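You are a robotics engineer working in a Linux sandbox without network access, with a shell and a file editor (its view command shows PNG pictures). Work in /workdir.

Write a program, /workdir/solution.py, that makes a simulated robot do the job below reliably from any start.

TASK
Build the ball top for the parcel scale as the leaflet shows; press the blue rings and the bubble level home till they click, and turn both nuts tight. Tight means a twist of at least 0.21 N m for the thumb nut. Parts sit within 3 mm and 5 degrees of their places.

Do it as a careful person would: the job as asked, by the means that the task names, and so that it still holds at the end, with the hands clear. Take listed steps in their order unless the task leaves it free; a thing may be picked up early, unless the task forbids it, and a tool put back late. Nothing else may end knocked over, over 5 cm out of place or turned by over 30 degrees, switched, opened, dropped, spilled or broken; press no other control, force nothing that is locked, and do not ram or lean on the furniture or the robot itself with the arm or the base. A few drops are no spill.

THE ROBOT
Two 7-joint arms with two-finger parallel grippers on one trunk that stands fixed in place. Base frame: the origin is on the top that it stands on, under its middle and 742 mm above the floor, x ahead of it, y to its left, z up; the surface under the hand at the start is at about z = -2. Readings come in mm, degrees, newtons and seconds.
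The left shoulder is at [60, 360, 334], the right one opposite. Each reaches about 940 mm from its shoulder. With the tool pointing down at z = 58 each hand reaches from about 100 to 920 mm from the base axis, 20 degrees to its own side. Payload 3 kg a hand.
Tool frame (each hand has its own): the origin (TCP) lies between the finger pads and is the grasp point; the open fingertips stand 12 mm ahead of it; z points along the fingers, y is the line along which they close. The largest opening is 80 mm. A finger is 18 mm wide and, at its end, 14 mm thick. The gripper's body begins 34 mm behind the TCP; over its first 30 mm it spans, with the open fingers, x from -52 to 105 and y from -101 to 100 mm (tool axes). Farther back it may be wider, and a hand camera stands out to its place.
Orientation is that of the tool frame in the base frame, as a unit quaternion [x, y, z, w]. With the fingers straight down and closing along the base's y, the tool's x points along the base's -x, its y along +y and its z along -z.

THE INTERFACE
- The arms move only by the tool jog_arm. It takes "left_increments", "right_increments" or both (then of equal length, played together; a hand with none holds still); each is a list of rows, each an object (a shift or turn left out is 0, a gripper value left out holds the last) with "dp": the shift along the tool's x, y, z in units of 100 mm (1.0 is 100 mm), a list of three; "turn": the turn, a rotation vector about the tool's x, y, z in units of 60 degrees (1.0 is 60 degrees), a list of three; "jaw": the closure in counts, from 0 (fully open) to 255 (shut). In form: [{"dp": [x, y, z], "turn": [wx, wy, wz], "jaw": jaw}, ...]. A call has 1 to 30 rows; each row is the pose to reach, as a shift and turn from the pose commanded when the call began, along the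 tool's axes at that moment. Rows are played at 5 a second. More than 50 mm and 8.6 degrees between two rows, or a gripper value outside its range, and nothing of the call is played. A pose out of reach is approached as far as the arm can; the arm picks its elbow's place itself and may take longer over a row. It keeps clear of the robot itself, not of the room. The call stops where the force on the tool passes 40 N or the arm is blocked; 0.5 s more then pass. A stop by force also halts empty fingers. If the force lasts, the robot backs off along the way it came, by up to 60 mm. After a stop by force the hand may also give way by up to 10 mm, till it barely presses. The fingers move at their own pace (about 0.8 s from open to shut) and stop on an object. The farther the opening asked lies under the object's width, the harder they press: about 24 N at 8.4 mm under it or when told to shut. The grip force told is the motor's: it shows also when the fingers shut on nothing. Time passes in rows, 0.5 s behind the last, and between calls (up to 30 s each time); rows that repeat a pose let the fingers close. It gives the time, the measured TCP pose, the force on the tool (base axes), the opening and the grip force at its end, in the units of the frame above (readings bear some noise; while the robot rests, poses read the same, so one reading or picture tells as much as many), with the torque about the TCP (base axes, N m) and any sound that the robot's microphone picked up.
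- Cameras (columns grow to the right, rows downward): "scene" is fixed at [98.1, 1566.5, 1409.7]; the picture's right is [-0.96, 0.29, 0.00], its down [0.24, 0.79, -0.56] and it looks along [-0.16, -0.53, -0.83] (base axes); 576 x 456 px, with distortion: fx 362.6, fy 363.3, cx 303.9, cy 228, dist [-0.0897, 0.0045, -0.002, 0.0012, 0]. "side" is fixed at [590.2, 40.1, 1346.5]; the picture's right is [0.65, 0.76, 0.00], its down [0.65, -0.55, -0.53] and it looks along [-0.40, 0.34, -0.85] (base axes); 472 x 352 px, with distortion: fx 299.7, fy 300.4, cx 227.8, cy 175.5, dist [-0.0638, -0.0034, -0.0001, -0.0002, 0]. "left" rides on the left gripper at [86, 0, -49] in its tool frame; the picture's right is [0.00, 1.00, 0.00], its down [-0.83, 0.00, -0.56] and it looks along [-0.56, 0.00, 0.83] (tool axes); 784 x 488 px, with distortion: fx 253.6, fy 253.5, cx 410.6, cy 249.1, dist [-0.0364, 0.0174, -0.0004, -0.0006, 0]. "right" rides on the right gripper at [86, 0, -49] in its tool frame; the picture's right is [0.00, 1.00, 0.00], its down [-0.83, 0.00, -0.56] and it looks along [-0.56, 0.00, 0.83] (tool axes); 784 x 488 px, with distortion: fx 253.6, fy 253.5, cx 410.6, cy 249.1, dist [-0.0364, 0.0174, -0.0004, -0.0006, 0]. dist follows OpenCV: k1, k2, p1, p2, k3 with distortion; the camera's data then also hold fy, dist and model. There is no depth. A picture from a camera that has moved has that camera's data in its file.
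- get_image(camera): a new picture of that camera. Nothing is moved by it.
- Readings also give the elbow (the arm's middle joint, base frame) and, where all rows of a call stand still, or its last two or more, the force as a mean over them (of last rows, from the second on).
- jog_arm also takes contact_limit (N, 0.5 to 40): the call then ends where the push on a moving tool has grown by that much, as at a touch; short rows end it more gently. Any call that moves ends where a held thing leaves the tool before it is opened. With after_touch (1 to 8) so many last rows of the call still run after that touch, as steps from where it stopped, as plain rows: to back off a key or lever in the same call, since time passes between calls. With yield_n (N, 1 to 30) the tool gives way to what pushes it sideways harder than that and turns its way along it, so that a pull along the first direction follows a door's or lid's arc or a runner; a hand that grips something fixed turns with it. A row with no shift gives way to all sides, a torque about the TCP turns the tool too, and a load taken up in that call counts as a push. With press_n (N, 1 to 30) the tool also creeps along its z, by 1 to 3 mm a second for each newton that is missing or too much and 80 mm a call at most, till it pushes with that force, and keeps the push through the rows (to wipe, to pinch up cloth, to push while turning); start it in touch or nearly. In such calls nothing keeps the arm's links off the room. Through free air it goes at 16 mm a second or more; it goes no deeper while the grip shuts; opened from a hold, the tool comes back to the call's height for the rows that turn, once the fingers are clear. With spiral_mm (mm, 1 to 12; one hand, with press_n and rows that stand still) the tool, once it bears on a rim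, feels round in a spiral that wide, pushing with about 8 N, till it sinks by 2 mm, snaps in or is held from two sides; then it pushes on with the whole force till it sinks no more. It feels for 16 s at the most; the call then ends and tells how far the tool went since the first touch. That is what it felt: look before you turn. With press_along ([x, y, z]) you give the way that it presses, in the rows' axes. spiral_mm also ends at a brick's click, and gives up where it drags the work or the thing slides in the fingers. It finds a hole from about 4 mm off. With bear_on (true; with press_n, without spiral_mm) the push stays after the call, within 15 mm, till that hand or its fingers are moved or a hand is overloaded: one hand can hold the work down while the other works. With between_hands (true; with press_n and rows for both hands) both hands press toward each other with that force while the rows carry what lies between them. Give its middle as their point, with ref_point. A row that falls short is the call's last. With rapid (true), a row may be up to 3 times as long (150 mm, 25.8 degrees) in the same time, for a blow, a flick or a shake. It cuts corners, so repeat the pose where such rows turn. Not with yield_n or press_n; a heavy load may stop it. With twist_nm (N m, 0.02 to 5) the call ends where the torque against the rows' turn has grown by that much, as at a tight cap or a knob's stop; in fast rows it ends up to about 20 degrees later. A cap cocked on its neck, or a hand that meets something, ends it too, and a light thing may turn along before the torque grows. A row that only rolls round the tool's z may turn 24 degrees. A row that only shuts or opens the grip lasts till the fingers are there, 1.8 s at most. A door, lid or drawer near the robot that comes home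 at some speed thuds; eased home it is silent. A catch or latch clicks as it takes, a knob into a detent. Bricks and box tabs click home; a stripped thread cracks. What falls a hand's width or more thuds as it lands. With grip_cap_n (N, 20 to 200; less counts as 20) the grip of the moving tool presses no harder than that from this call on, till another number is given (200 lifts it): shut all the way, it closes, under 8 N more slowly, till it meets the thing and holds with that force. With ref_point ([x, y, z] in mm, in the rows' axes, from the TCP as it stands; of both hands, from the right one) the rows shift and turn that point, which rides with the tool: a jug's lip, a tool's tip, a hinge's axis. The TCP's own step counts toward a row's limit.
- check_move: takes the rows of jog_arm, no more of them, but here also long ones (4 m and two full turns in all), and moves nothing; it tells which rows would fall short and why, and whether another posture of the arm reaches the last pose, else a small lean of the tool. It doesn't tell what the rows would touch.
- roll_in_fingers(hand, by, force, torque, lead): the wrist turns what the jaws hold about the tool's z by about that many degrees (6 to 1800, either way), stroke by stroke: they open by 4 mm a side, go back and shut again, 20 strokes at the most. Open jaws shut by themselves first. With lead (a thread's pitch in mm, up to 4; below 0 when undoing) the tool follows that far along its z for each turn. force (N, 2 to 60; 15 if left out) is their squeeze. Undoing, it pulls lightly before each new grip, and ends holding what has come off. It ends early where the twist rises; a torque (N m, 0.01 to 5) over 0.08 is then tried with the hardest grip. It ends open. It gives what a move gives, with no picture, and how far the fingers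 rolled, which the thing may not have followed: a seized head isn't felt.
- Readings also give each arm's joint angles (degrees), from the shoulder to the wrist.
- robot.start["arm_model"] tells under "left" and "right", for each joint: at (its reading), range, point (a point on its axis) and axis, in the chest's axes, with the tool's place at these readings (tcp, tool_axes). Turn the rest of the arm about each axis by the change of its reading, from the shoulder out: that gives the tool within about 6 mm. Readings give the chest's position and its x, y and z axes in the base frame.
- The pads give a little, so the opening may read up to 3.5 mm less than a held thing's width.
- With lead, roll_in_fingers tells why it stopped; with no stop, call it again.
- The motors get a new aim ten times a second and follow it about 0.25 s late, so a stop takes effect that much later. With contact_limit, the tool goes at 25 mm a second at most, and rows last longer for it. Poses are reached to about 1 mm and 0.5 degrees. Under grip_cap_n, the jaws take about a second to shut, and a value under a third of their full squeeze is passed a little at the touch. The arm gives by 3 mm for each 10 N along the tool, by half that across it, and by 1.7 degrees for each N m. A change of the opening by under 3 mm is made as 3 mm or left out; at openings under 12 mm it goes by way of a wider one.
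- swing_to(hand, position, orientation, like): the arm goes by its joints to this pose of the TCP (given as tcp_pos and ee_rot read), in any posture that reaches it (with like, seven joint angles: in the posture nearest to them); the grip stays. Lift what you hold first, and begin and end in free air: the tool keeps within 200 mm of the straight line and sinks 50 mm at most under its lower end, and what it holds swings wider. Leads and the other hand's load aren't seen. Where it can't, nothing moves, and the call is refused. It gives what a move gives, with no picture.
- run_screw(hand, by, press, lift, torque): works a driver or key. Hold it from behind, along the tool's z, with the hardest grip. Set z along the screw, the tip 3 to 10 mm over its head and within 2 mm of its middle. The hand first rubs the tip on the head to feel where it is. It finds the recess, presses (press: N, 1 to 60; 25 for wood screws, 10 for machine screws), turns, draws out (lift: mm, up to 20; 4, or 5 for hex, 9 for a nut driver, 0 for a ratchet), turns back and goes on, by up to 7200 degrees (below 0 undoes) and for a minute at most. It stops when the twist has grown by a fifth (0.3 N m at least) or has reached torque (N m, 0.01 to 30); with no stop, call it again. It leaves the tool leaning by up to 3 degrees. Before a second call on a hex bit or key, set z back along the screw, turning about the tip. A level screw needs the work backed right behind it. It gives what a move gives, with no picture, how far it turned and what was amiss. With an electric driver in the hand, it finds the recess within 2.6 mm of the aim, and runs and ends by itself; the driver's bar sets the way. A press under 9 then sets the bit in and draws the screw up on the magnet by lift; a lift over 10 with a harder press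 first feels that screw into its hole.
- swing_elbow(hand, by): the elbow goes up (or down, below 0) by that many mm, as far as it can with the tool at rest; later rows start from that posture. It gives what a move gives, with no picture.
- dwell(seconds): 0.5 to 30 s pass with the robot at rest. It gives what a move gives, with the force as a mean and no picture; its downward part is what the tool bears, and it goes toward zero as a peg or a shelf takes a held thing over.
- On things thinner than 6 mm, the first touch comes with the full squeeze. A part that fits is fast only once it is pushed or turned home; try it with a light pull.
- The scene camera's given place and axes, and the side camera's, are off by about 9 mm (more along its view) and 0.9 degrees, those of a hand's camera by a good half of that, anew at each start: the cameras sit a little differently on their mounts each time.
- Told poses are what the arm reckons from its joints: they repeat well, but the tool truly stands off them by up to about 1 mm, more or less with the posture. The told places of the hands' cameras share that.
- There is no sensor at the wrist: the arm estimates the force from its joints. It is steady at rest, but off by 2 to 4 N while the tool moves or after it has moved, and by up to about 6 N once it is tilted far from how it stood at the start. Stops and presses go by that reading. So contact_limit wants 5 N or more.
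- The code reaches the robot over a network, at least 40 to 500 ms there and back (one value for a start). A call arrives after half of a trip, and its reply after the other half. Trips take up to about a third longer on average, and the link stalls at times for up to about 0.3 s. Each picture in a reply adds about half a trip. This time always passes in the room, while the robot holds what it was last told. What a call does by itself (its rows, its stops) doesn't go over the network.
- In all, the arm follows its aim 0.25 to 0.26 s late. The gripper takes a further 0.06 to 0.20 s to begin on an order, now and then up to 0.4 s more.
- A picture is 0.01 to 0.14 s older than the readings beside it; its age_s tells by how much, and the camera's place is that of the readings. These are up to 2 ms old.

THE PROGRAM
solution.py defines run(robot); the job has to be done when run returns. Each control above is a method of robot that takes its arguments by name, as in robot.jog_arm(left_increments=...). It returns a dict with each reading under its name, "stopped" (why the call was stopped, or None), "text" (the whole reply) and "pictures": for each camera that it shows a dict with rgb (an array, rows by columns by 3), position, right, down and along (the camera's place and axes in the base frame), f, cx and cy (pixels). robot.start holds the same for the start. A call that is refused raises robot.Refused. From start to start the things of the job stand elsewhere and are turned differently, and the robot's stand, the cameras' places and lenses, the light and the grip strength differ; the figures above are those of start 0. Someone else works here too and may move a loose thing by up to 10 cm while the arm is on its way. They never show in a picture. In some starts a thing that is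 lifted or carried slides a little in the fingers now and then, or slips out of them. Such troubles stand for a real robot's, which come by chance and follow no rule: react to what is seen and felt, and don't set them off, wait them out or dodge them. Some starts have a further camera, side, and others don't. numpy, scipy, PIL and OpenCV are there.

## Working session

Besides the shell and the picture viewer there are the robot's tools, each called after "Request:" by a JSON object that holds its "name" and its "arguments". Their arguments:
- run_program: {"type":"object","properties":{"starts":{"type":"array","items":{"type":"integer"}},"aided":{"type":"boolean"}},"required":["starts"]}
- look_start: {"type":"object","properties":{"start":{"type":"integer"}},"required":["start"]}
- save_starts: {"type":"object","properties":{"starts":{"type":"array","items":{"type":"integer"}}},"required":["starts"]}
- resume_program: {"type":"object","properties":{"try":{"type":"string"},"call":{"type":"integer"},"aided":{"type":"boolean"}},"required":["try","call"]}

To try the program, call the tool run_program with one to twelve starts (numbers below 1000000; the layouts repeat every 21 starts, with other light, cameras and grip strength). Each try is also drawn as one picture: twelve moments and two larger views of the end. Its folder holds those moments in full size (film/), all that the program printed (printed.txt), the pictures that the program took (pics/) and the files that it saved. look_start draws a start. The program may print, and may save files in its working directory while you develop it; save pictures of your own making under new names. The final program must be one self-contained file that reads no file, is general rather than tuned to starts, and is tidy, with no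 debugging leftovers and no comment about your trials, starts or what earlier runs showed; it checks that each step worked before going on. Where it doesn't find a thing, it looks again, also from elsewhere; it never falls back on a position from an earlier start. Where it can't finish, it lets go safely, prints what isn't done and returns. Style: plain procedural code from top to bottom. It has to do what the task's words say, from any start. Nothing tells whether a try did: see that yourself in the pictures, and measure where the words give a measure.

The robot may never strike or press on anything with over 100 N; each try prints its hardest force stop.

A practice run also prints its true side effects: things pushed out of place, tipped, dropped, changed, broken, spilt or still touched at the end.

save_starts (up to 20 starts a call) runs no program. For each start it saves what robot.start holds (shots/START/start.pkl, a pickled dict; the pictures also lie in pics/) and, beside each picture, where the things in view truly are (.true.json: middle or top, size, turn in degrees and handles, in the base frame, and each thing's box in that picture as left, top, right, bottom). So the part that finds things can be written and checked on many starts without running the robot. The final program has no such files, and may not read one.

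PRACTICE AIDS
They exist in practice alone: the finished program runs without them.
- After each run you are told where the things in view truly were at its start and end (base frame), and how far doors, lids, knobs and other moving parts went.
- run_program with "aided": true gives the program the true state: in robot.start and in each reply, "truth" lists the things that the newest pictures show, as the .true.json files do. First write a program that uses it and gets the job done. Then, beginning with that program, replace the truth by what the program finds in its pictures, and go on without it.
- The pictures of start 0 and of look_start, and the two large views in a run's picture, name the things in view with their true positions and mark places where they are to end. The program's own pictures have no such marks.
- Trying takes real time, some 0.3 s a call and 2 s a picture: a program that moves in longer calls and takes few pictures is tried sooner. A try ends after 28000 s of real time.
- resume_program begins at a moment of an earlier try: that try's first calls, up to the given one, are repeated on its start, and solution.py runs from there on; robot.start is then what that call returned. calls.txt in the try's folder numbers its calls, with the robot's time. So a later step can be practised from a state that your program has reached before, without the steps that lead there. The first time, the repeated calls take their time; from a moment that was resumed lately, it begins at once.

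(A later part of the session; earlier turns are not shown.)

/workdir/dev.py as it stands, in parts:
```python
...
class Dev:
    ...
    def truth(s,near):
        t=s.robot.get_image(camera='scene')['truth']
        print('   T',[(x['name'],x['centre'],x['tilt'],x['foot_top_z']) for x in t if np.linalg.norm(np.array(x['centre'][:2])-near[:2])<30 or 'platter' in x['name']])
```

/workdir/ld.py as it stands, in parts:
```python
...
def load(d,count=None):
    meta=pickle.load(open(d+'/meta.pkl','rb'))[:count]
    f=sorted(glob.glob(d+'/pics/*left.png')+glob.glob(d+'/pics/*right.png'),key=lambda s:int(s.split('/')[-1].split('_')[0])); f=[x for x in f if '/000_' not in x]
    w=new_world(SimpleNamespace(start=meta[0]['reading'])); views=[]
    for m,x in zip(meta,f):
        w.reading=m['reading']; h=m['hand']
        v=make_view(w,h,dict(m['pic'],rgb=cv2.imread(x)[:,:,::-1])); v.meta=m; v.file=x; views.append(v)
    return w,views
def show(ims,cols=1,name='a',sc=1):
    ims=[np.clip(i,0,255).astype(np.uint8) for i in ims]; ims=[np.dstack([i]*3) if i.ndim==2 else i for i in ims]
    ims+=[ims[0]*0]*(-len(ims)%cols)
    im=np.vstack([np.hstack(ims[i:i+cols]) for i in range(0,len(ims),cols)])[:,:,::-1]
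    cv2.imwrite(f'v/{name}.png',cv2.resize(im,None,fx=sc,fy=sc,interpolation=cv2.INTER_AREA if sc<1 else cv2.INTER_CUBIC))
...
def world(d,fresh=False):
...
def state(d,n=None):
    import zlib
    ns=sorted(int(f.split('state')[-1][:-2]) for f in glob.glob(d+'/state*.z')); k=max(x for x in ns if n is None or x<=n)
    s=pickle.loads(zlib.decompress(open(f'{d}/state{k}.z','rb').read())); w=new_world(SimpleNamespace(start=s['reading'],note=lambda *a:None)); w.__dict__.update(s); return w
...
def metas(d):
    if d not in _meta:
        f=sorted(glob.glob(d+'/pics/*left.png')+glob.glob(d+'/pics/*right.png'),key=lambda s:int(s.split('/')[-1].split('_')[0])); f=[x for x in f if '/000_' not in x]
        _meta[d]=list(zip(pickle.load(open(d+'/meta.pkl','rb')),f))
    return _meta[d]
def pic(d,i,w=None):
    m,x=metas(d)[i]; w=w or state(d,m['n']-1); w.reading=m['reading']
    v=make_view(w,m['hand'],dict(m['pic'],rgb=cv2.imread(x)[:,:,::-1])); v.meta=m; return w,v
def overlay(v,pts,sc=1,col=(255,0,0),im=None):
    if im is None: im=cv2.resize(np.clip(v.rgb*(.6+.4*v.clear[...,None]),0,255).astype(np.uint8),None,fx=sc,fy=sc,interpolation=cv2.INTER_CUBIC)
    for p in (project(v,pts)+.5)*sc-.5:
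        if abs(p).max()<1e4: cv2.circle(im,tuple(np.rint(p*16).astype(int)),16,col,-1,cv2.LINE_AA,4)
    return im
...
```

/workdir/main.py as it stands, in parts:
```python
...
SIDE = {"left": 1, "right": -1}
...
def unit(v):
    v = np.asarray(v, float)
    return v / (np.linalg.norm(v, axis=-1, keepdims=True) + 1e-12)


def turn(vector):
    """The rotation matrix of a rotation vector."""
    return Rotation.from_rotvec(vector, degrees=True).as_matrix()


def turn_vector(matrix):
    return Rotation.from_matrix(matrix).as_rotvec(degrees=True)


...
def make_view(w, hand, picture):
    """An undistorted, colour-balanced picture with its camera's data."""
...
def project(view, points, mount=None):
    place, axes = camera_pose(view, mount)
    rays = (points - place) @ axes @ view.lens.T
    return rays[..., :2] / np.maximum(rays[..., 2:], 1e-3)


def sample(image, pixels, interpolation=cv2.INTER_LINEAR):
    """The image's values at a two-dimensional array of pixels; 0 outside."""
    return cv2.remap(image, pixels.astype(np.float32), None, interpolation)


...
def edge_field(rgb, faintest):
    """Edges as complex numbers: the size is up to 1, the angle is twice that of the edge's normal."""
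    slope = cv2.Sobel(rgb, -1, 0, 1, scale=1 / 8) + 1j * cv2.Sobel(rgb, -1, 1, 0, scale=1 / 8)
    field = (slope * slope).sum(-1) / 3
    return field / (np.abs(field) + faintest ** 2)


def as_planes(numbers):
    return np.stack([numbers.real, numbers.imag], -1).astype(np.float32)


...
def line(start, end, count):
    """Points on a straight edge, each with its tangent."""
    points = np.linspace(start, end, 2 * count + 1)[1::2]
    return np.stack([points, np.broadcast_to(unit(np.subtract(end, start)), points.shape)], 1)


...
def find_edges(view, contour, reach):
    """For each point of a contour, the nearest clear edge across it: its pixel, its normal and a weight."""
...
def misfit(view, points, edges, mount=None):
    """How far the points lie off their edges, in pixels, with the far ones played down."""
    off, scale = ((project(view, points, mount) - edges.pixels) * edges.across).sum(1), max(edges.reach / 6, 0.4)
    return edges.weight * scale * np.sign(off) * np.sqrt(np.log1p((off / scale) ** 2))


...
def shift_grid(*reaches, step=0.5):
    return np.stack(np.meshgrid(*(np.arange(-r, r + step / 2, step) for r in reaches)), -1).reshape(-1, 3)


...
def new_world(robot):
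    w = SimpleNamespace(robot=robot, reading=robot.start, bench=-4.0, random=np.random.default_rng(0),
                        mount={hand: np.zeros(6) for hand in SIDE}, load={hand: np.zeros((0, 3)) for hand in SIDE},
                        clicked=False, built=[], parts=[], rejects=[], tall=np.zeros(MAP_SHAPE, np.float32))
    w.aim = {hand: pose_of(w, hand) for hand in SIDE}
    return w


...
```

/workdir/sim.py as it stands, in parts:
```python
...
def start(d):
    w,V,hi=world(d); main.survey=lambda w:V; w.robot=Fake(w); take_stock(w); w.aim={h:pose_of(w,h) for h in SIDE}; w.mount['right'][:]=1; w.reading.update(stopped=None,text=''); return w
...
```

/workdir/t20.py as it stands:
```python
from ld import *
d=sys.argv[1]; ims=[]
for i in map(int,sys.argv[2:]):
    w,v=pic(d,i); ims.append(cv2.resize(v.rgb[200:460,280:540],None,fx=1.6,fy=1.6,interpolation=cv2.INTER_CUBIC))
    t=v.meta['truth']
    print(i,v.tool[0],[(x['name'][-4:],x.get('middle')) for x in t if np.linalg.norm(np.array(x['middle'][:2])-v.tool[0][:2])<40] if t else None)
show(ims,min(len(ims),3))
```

View /workdir/v/a.png

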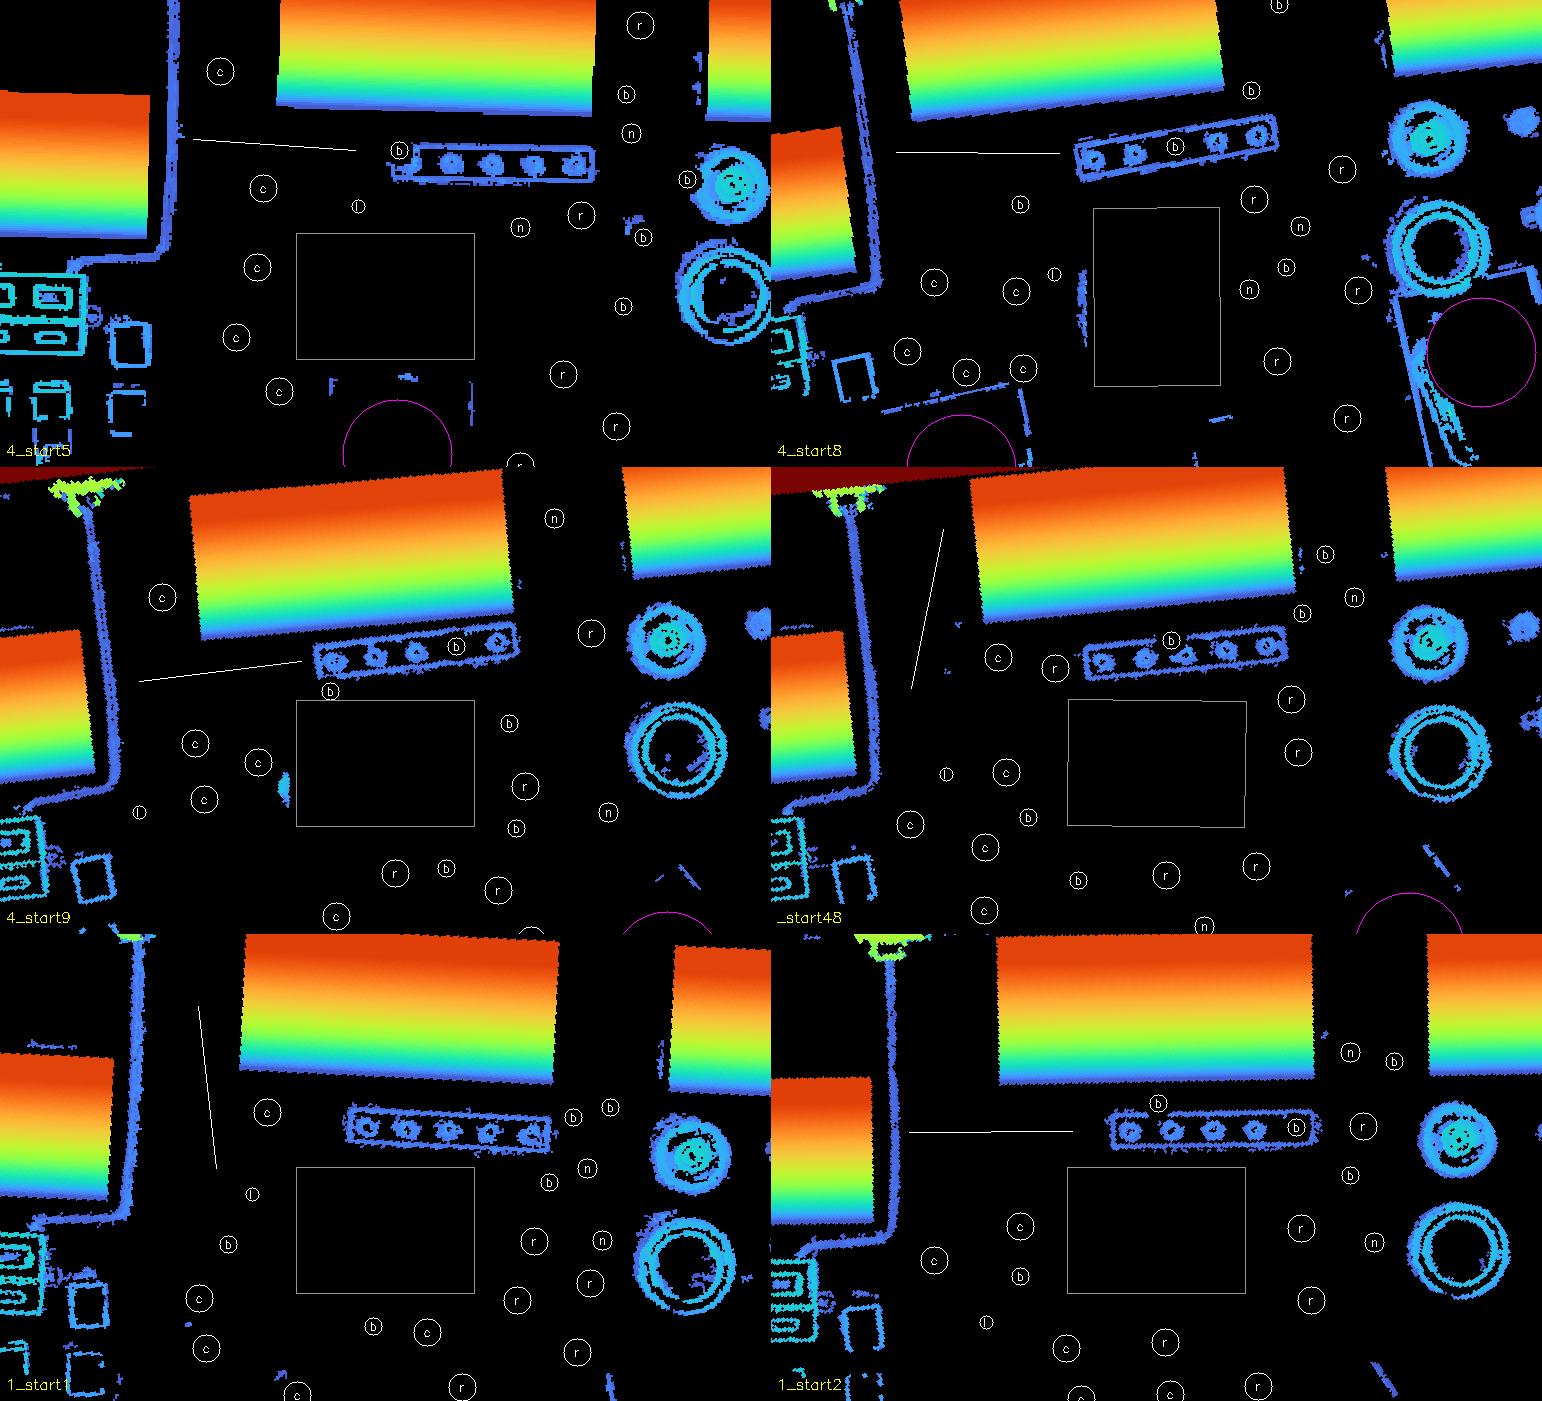

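```bash
cd /workdir && cat tr.py | head -20; python - <<'E'
from ld import *
w,v=pic('runs/022_start2',55); print(v.meta['truth'][:2])
E
```

```text
import json, glob
def truth(i):
    out={}
    for f in glob.glob(f'shots/{i}/pics/*.true.json'):
        for x in json.load(open(f))['things']:
            out[(x['name'],tuple(x['centre']))]=x
    return list(out.values())
if __name__=='__main__':
    from collections import Counter
    for i in range(23):
        t=truth(i)
        print(i, dict(Counter(x['name'] for x in t)), [(x['name'],x['tilt'],x['size']) for x in t if x['tilt'] and x['name']!='steel ball'])
    print(set((x['name'],tuple(x['size'])) for i in range(23) for x in truth(i)))
    print(set(k for i in range(23) for x in truth(i) for k in x))
[{'name': 'ball top platter', 'centre': [468.0, 410.0, 28.0], 'size': [240.0, 170.0, 67.0], 'yaw': -123.0, 'tilt': 0, 'foot_top_z': [-5.0, 62.0]}, {'name': 'ball cup', 'centre': [441.0, 333.0, 21.0], 'size': [38.0, 38.0, 32.0], 'yaw': -33.0, 'tilt': 0, 'foot_top_z': [5.0, 37.0]}]
```

```bash
cd /workdir && sed -i "s/'middle'/'centre'/g" t20.py && python t20.py runs/022_start2 54 55 56 57 78 79
```

```text
54 [389.5 149.6  90.1] [('ball', [389.0, 150.0, 7.0])]
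55 [442.9 334.9 102.6] [(' cup', [441.0, 333.0, 21.0]), ('ball', [442.0, 335.0, 100.0])]
56 [441.8 334.1  70.7] [(' cup', [441.0, 333.0, 21.0]), ('ball', [441.0, 335.0, 69.0])]
57 [440.1 337.1 101. ] [(' cup', [441.0, 332.0, 21.0])]
78 [469.4 506.6 106.8] [('ball', [469.0, 503.0, 99.0]), (' cup', [468.0, 506.0, 21.0])]
79 [468.8 509.   75.2] [('ball', [468.0, 506.0, 68.0]), (' cup', [468.0, 506.0, 21.0])]
```

View /workdir/v/a.png

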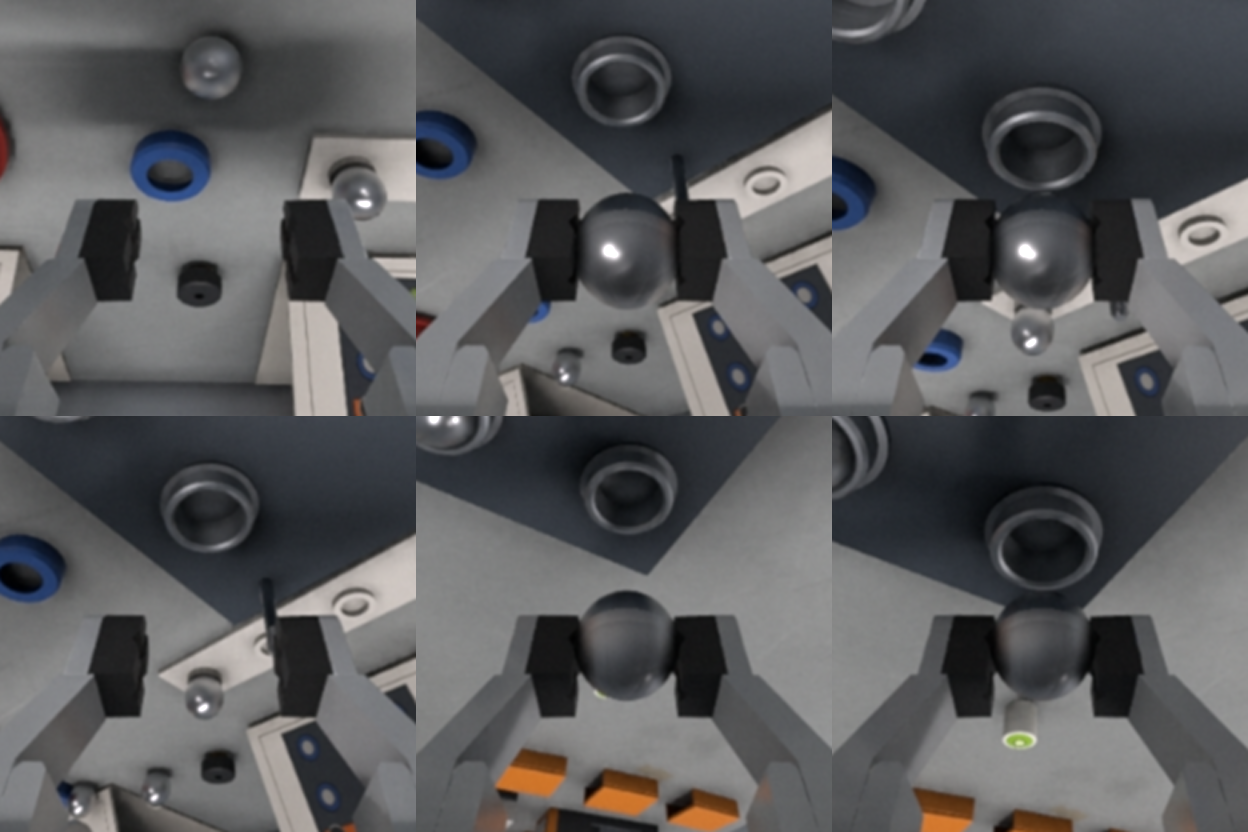

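```bash
cd /workdir && cat > t21.py <<'E'
from ld import *
import os
ims=[]
for d in sorted(glob.glob('runs/0[12]*')):
    if not os.path.exists(d+'/meta.pkl') or not glob.glob(d+'/state*.z'): continue
    M=metas(d)
    if len(M)<25 or M[0][0]['pic']['position'][2]<400: continue
    w=state(d,min(int(f.split('state')[-1][:-2]) for f in glob.glob(d+'/state*.z')))
    t=[x for x in truth(int(d.split('start')[1])) if 'platter' in x['name']][0]
    print(d,w.platter[:3]-[*t['centre'][:2],t['foot_top_z'][0]+30],w.mount['left'])
    if d[5:8] in('021','022'):
        V=[pic(d,i,w)[1] for i in range(0,24,2)]; v=V[0]; v.rgb=np.median([x.rgb for x in V],0); v.clear[:]=1
        pts=np.vstack([line((9,s*40,12),(9,s*54,12),7)[:,0] for s in(1,-1)]+[line((9,s*40,12),(-9,s*40,12),7)[:,0] for s in(1,-1)]+[line((-9,s*40,12),(-9,s*40,-10),7)[:,0] for s in(1,-1)])
        im=overlay(v,v.tool[0]+pts@v.tool[1].T,4); c=int(v.lens[0,2]*4); ims.append(im[1240:1640,c-640:c+640])
show(ims)
E
python t21.py
```

```text
runs/015_start1 [0.44 0.22 0.95] [-1.68  4.   -3.93 -0.03 -0.32 -0.13]
runs/015_start2 [ 1.62  0.26 -2.14] [ 0.41  3.36 -4.44  0.28 -0.17  0.03]
runs/021_start1 [0.4  0.08 1.09] [-1.81  3.89 -4.16 -0.05 -0.32 -0.14]
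runs/021_start2 [ 1.6   0.37 -2.12] [ 0.45  3.47 -4.61  0.3  -0.14  0.03]
runs/022_start2 [ 1.33  0.33 -2.08] [ 0.39  3.68 -4.58  0.34 -0.17  0.05]
runs/022_start3 [-0.44  1.69 -0.97] [ 3.17 -1.43 -5.32 -0.19  0.4   0.16]
```

View /workdir/v/a.png

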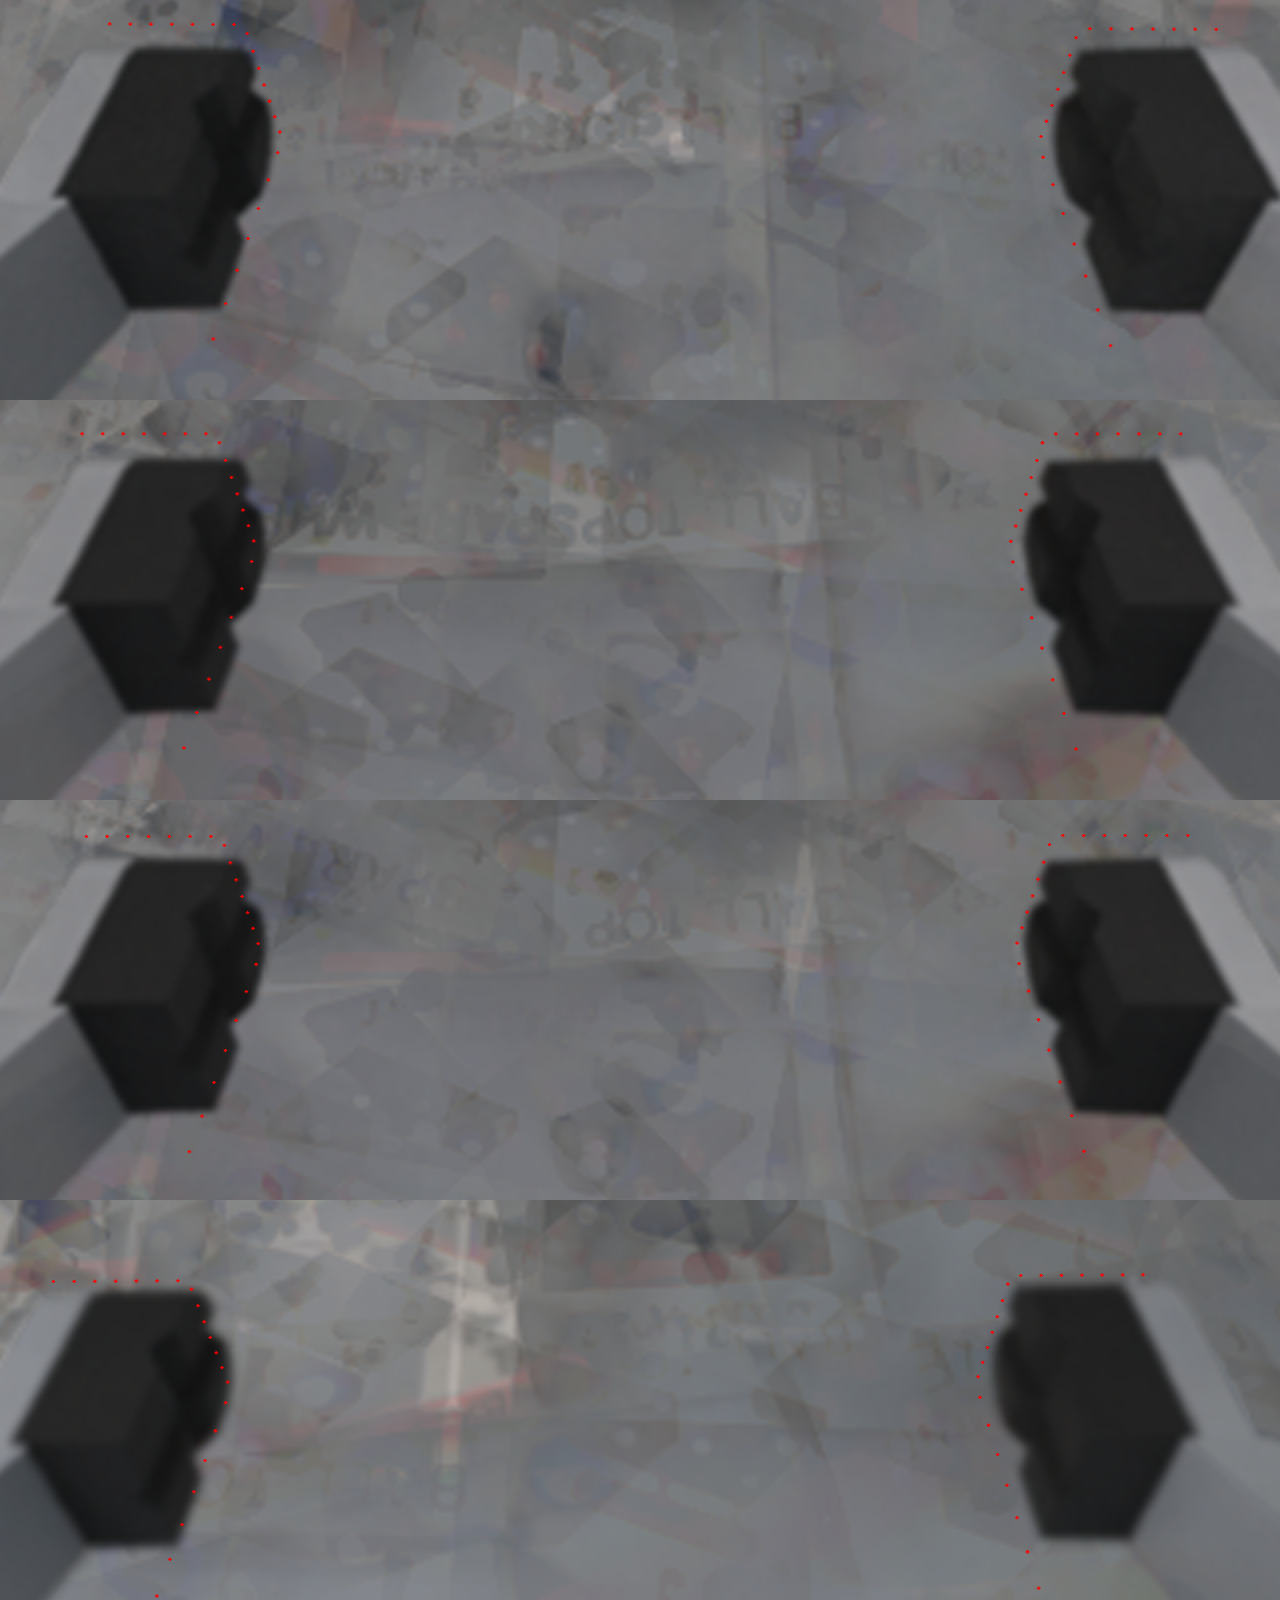

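```bash
cd /workdir && cat > t22.py <<'E'
from ld import *
def model(P,op=80):
    a,b,c,d,e=P; L=[]
    for s in(1,-1):
        y0,y1=s*(op/2+b),s*(op/2+c)
        L+=[line((a,y0+s,e),(a,y1-s,e),6),line((-a,y0+s,d),(-a,y0+s*6,d),5),line((a,y1,e-1),(a,y1,d+2),8)]
    return np.vstack(L)
def inworld(v,C): return C@v.tool[1].T+[v.tool[0],np.zeros(3)]
def fit(v,P,m0,op=80):
    C=inworld(v,model(P,op)); v.clear[:]=1; m=m0.copy()
    dark=cv2.GaussianBlur(v.rgb.mean(2),(0,0),1); E=as_planes(edge_field(v.rgb,6.))
    G=shift_grid(9,9,12,step=.75); al=unit(project(v,C[:,0]+.1*C[:,1],m)-project(v,C[:,0],m))@[1j,1]
    mid=inworld(v,np.array([[[P[0],s*(op/2+7),z],[0,0,0]] for s in(1,-1) for z in(0,5)]))[:,0]
    sc=(sample(E,project(v,C[:,0]-(G@v.told_axes.T)[:,None],m))*as_planes(-al**2)).sum(2).mean(1)-sample(dark,project(v,mid-(G@v.told_axes.T)[:,None],m)).mean(1)/200
    m[:3]+=G[sc.argmax()]
    for r in(3,2,2):
        v.mount=m; e=find_edges(v,C,r); R=least_squares(lambda x:misfit(v,C[:,0],e,np.r_[x,m[3:]]),m[:3]); m=np.r_[R.x,m[3:]]
    return m,np.sqrt(np.mean(R.fun**2)),e
P=[8,2,12,-8,10]
if __name__=='__main__':
  res={}; cit=[]
  for f in sorted(glob.glob('shots/*/start.pkl')):
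    s=pickle.load(open(f,'rb')); w=new_world(SimpleNamespace(start=s))
    for h in SIDE:
        v=make_view(w,h,s['pictures'][h]); cit.append(np.r_[(v.told_place-v.tool[0])@v.tool[1],turn_vector(v.tool[1].T@v.told_axes)])
        m,r,e=fit(v,P,np.zeros(6)); res[int(f.split('/')[1]),h]=np.r_[m[:3],r]
  print(np.mean(cit,0),np.std(cit,0),np.ptp(cit,axis=0)); A=np.array(list(res.values())); print(len(A),A.mean(0),np.median(A,0),A.std(0),A.min(0),A.max(0))
  for k in (1,2,3,5,8,9,48): print(k,res[k,'left'])
  print(np.sort(np.linalg.norm(A[:,:3]-A[:,:3].mean(0),axis=1)).round(1))
  for d in ['runs/021_start1','runs/021_start2','runs/022_start3']+[f'runs/014_start{k}' for k in(5,8,9,48)]:
    w,V,hi=world(d); v=V[0]; v.rgb=np.median([x.rgb for x in V],0); c=np.mean(cit,0); ax=v.told_axes@turn(c[3:]).T; v.tool=v.told_place-ax@c[:3],ax
    m0=w.mount['left'].copy(); m,r,e=fit(v,P,m0); t=[x for x in truth(int(d.split('start')[1])) if 'platter' in x['name']][0]
    print(d,m0,(m-m0)[:3],round(r,2),w.platter[:3]-[*t['centre'][:2],t['foot_top_z'][0]+30])
E
python t22.py
```

```text
[ 85.89   0.17 -49.11 -26.81 -26.81  87.08] [0.17 0.28 0.67 0.06 0.07 0.05] [0.7  1.1  1.87 0.33 0.34 0.26]
86 [ 0.52 -0.87 -4.23  0.33] [ 0.33 -0.8  -4.26  0.34] [3.27 3.19 5.6  0.08] [ -9.34  -7.71 -13.94   0.11] [ 9.02  7.57 10.88  0.44]
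1 [-2.36  3.13 -6.91  0.21]
2 [ -0.74   1.7  -10.79   0.43]
3 [  2.39  -1.51 -10.24   0.34]
5 [  1.89  -1.83 -11.96   0.27]
8 [ 5.96  1.99 -8.21  0.39]
9 [ 6.54  0.26 -9.26  0.44]
48 [ -3.97  -7.64 -12.07   0.2 ]
[ 0.9  1.6  1.8  2.5  2.6  2.9  3.2  3.3  3.6  3.7  3.8  3.8  3.8  3.9  3.9  4.   4.   4.1  4.3  4.4  4.6  4.7  4.9  4.9  4.9  5.   5.1  5.3  5.5  5.5  5.6  5.6  5.6
  5.7  5.8  5.9  5.9  5.9  6.1  6.2  6.3  6.4  6.5  6.6  6.9  6.9  7.   7.2  7.3  7.3  7.4  7.5  7.5  7.5  7.6  7.9  7.9  7.9  8.   8.   8.   8.1  8.2  8.2  8.3  8.5
  8.5  8.6  8.8  8.9  9.   9.   9.2  9.3  9.4  9.4  9.8 10.4 10.5 10.9 10.9 11.  11.  11.3 13.9 16.3]
runs/021_start1 [-1.83  3.79 -4.19 -0.06 -0.32 -0.14] [-0.01 -0.54 -2.73] 0.42 [0.35 0.09 1.08]
runs/021_start2 [ 0.41  3.43 -4.48  0.3  -0.13  0.03] [-0.51 -1.56 -6.04] 0.42 [ 1.58  0.34 -2.24]
runs/022_start3 high [286.47 132.62  22.3  174.03  -0.  ] [ 2.36 -1.64 -4.1  -0.14  0.43  0.07]
    all [286.57 133.68  24.05 173.96  -0.  ] [ 3.14 -1.43 -5.33 -0.19  0.4   0.16] tall 273.35507
runs/022_start3 [ 3.14 -1.43 -5.33 -0.19  0.4   0.16] [-0.71 -0.9  -3.9 ] 0.17 [-0.43  1.68 -0.95]
runs/014_start5 [ 1.92  0.73 -6.96 -0.12 -0.13  0.01] [ 0.6  -2.27 -5.23] 0.38 [ 1.14  0.   -0.2 ]
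runs/014_start8 [ 5.59  2.6  -3.77 -0.24  0.16 -0.35] [ 0.17 -1.76 -3.35] 0.13 [ 0.51 -0.14  0.14]
runs/014_start9 [ 5.85  0.83 -4.72  0.1   0.23  0.15] [ 0.41 -1.09 -3.51] 0.25 [-0.65  0.04 -0.37]
runs/014_start48 [  0.47  -8.38 -13.46  -0.16  -0.42   0.63] [ 0.01 -1.3  -4.32] 0.38 [-0.58  0.27 -0.12]
```

```bash
cd /workdir && cat > t23.py <<'E'
from t22 import *
S=[]
for d in ['runs/021_start1','runs/021_start2','runs/022_start3']+[f'runs/014_start{k}' for k in(5,8,9,48)]:
    w,V,hi=world(d); cit=np.array([np.r_[(v.told_place-v.tool[0])@v.tool[1],turn_vector(v.tool[1].T@v.told_axes)] for v in V+hi]); c=np.median(cit,0); print(c,cit.std(0),np.mean([v.opening for v in V]))
    v=V[0]; v.rgb=np.median([x.rgb for x in V],0); ax=v.told_axes@turn(c[3:]).T; v.tool=v.told_place-ax@c[:3],ax
    m0=w.mount['left'].copy(); m,r,e=fit(v,P,m0); S.append((v,m0,e))
def err(x):
    return np.concatenate([misfit(v,inworld(v,model([x[0],2,x[1],x[2],x[3]]))[:,0],e,m0+np.r_[x[4+3*i:7+3*i],0,0,0]) for i,(v,m0,e) in enumerate(S)]+[x[4:]*.3])
R=least_squares(err,np.r_[8,10,-8,10,np.zeros(21)]); print(R.x[:4],'\n',R.x[4:].reshape(-1,3),np.sqrt((R.fun[:-21].reshape(7,-1)**2).mean(1)))
P2=[R.x[0],2,*R.x[1:4]]; ims=[]
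for v,m0,e in S:
    m,r,e=fit(v,P2,m0); print((m-m0)[:3],r); im=overlay(v,inworld(v,model(P2))[:,0],4); c=int(v.lens[0,2]*4); ims.append(im[1240:1640,c-660:c+660])
show(ims[:2])
E
python t23.py
```

```text
[ 85.84   0.45 -48.43 -26.8  -26.86  87.16] [0.26 0.32 0.31 0.11 0.08 0.1 ] 80.09999999999998
[ 85.86   0.25 -48.49 -26.84 -26.68  87.12] [0.22 0.28 0.31 0.12 0.08 0.06] 80.0
[ 85.86   0.45 -48.43 -26.8  -26.7   87.12] [0.26 0.27 0.31 0.1  0.1  0.07] 80.09999999999998
[ 85.84   0.45 -48.55 -26.78 -26.8   87.11] [0.21 0.32 0.22 0.08 0.06 0.05] 80.0
[ 85.83   0.39 -48.5  -26.84 -26.83  87.08] [0.14 0.23 0.16 0.05 0.08 0.04] 80.09999999999998
[ 85.76   0.55 -48.48 -26.75 -26.82  87.08] [0.32 0.25 0.37 0.09 0.07 0.06] 80.0
[ 85.85   0.39 -48.3  -26.78 -26.76  87.1 ] [0.18 0.24 0.18 0.06 0.05 0.06] 80.0
[ 6.88 10.55 -6.48 11.03] 
 [[-0.05  0.44  1.71]
 [-0.71 -0.47 -1.52]
 [-1.1   0.83 -0.22]
 [ 0.31 -1.22 -0.62]
 [-0.22 -0.33  0.42]
 [-0.09  0.49  0.07]
 [-0.24  0.27  0.17]] [0.21 0.22 0.27 0.22 0.15 0.14 0.14]
[-0.04  0.47  1.67] 0.22255249644689948
[-0.69 -0.48 -1.47] 0.2050155992305821
[-1.09  0.85 -0.33] 0.15125503155408115
[ 0.3  -1.27 -0.59] 0.17624822310865507
[-0.22 -0.32  0.4 ] 0.14565358114833135
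[-0.09  0.46  0.14] 0.1985224548919408
[-0.25  0.29  0.23] 0.14707218819397871
```

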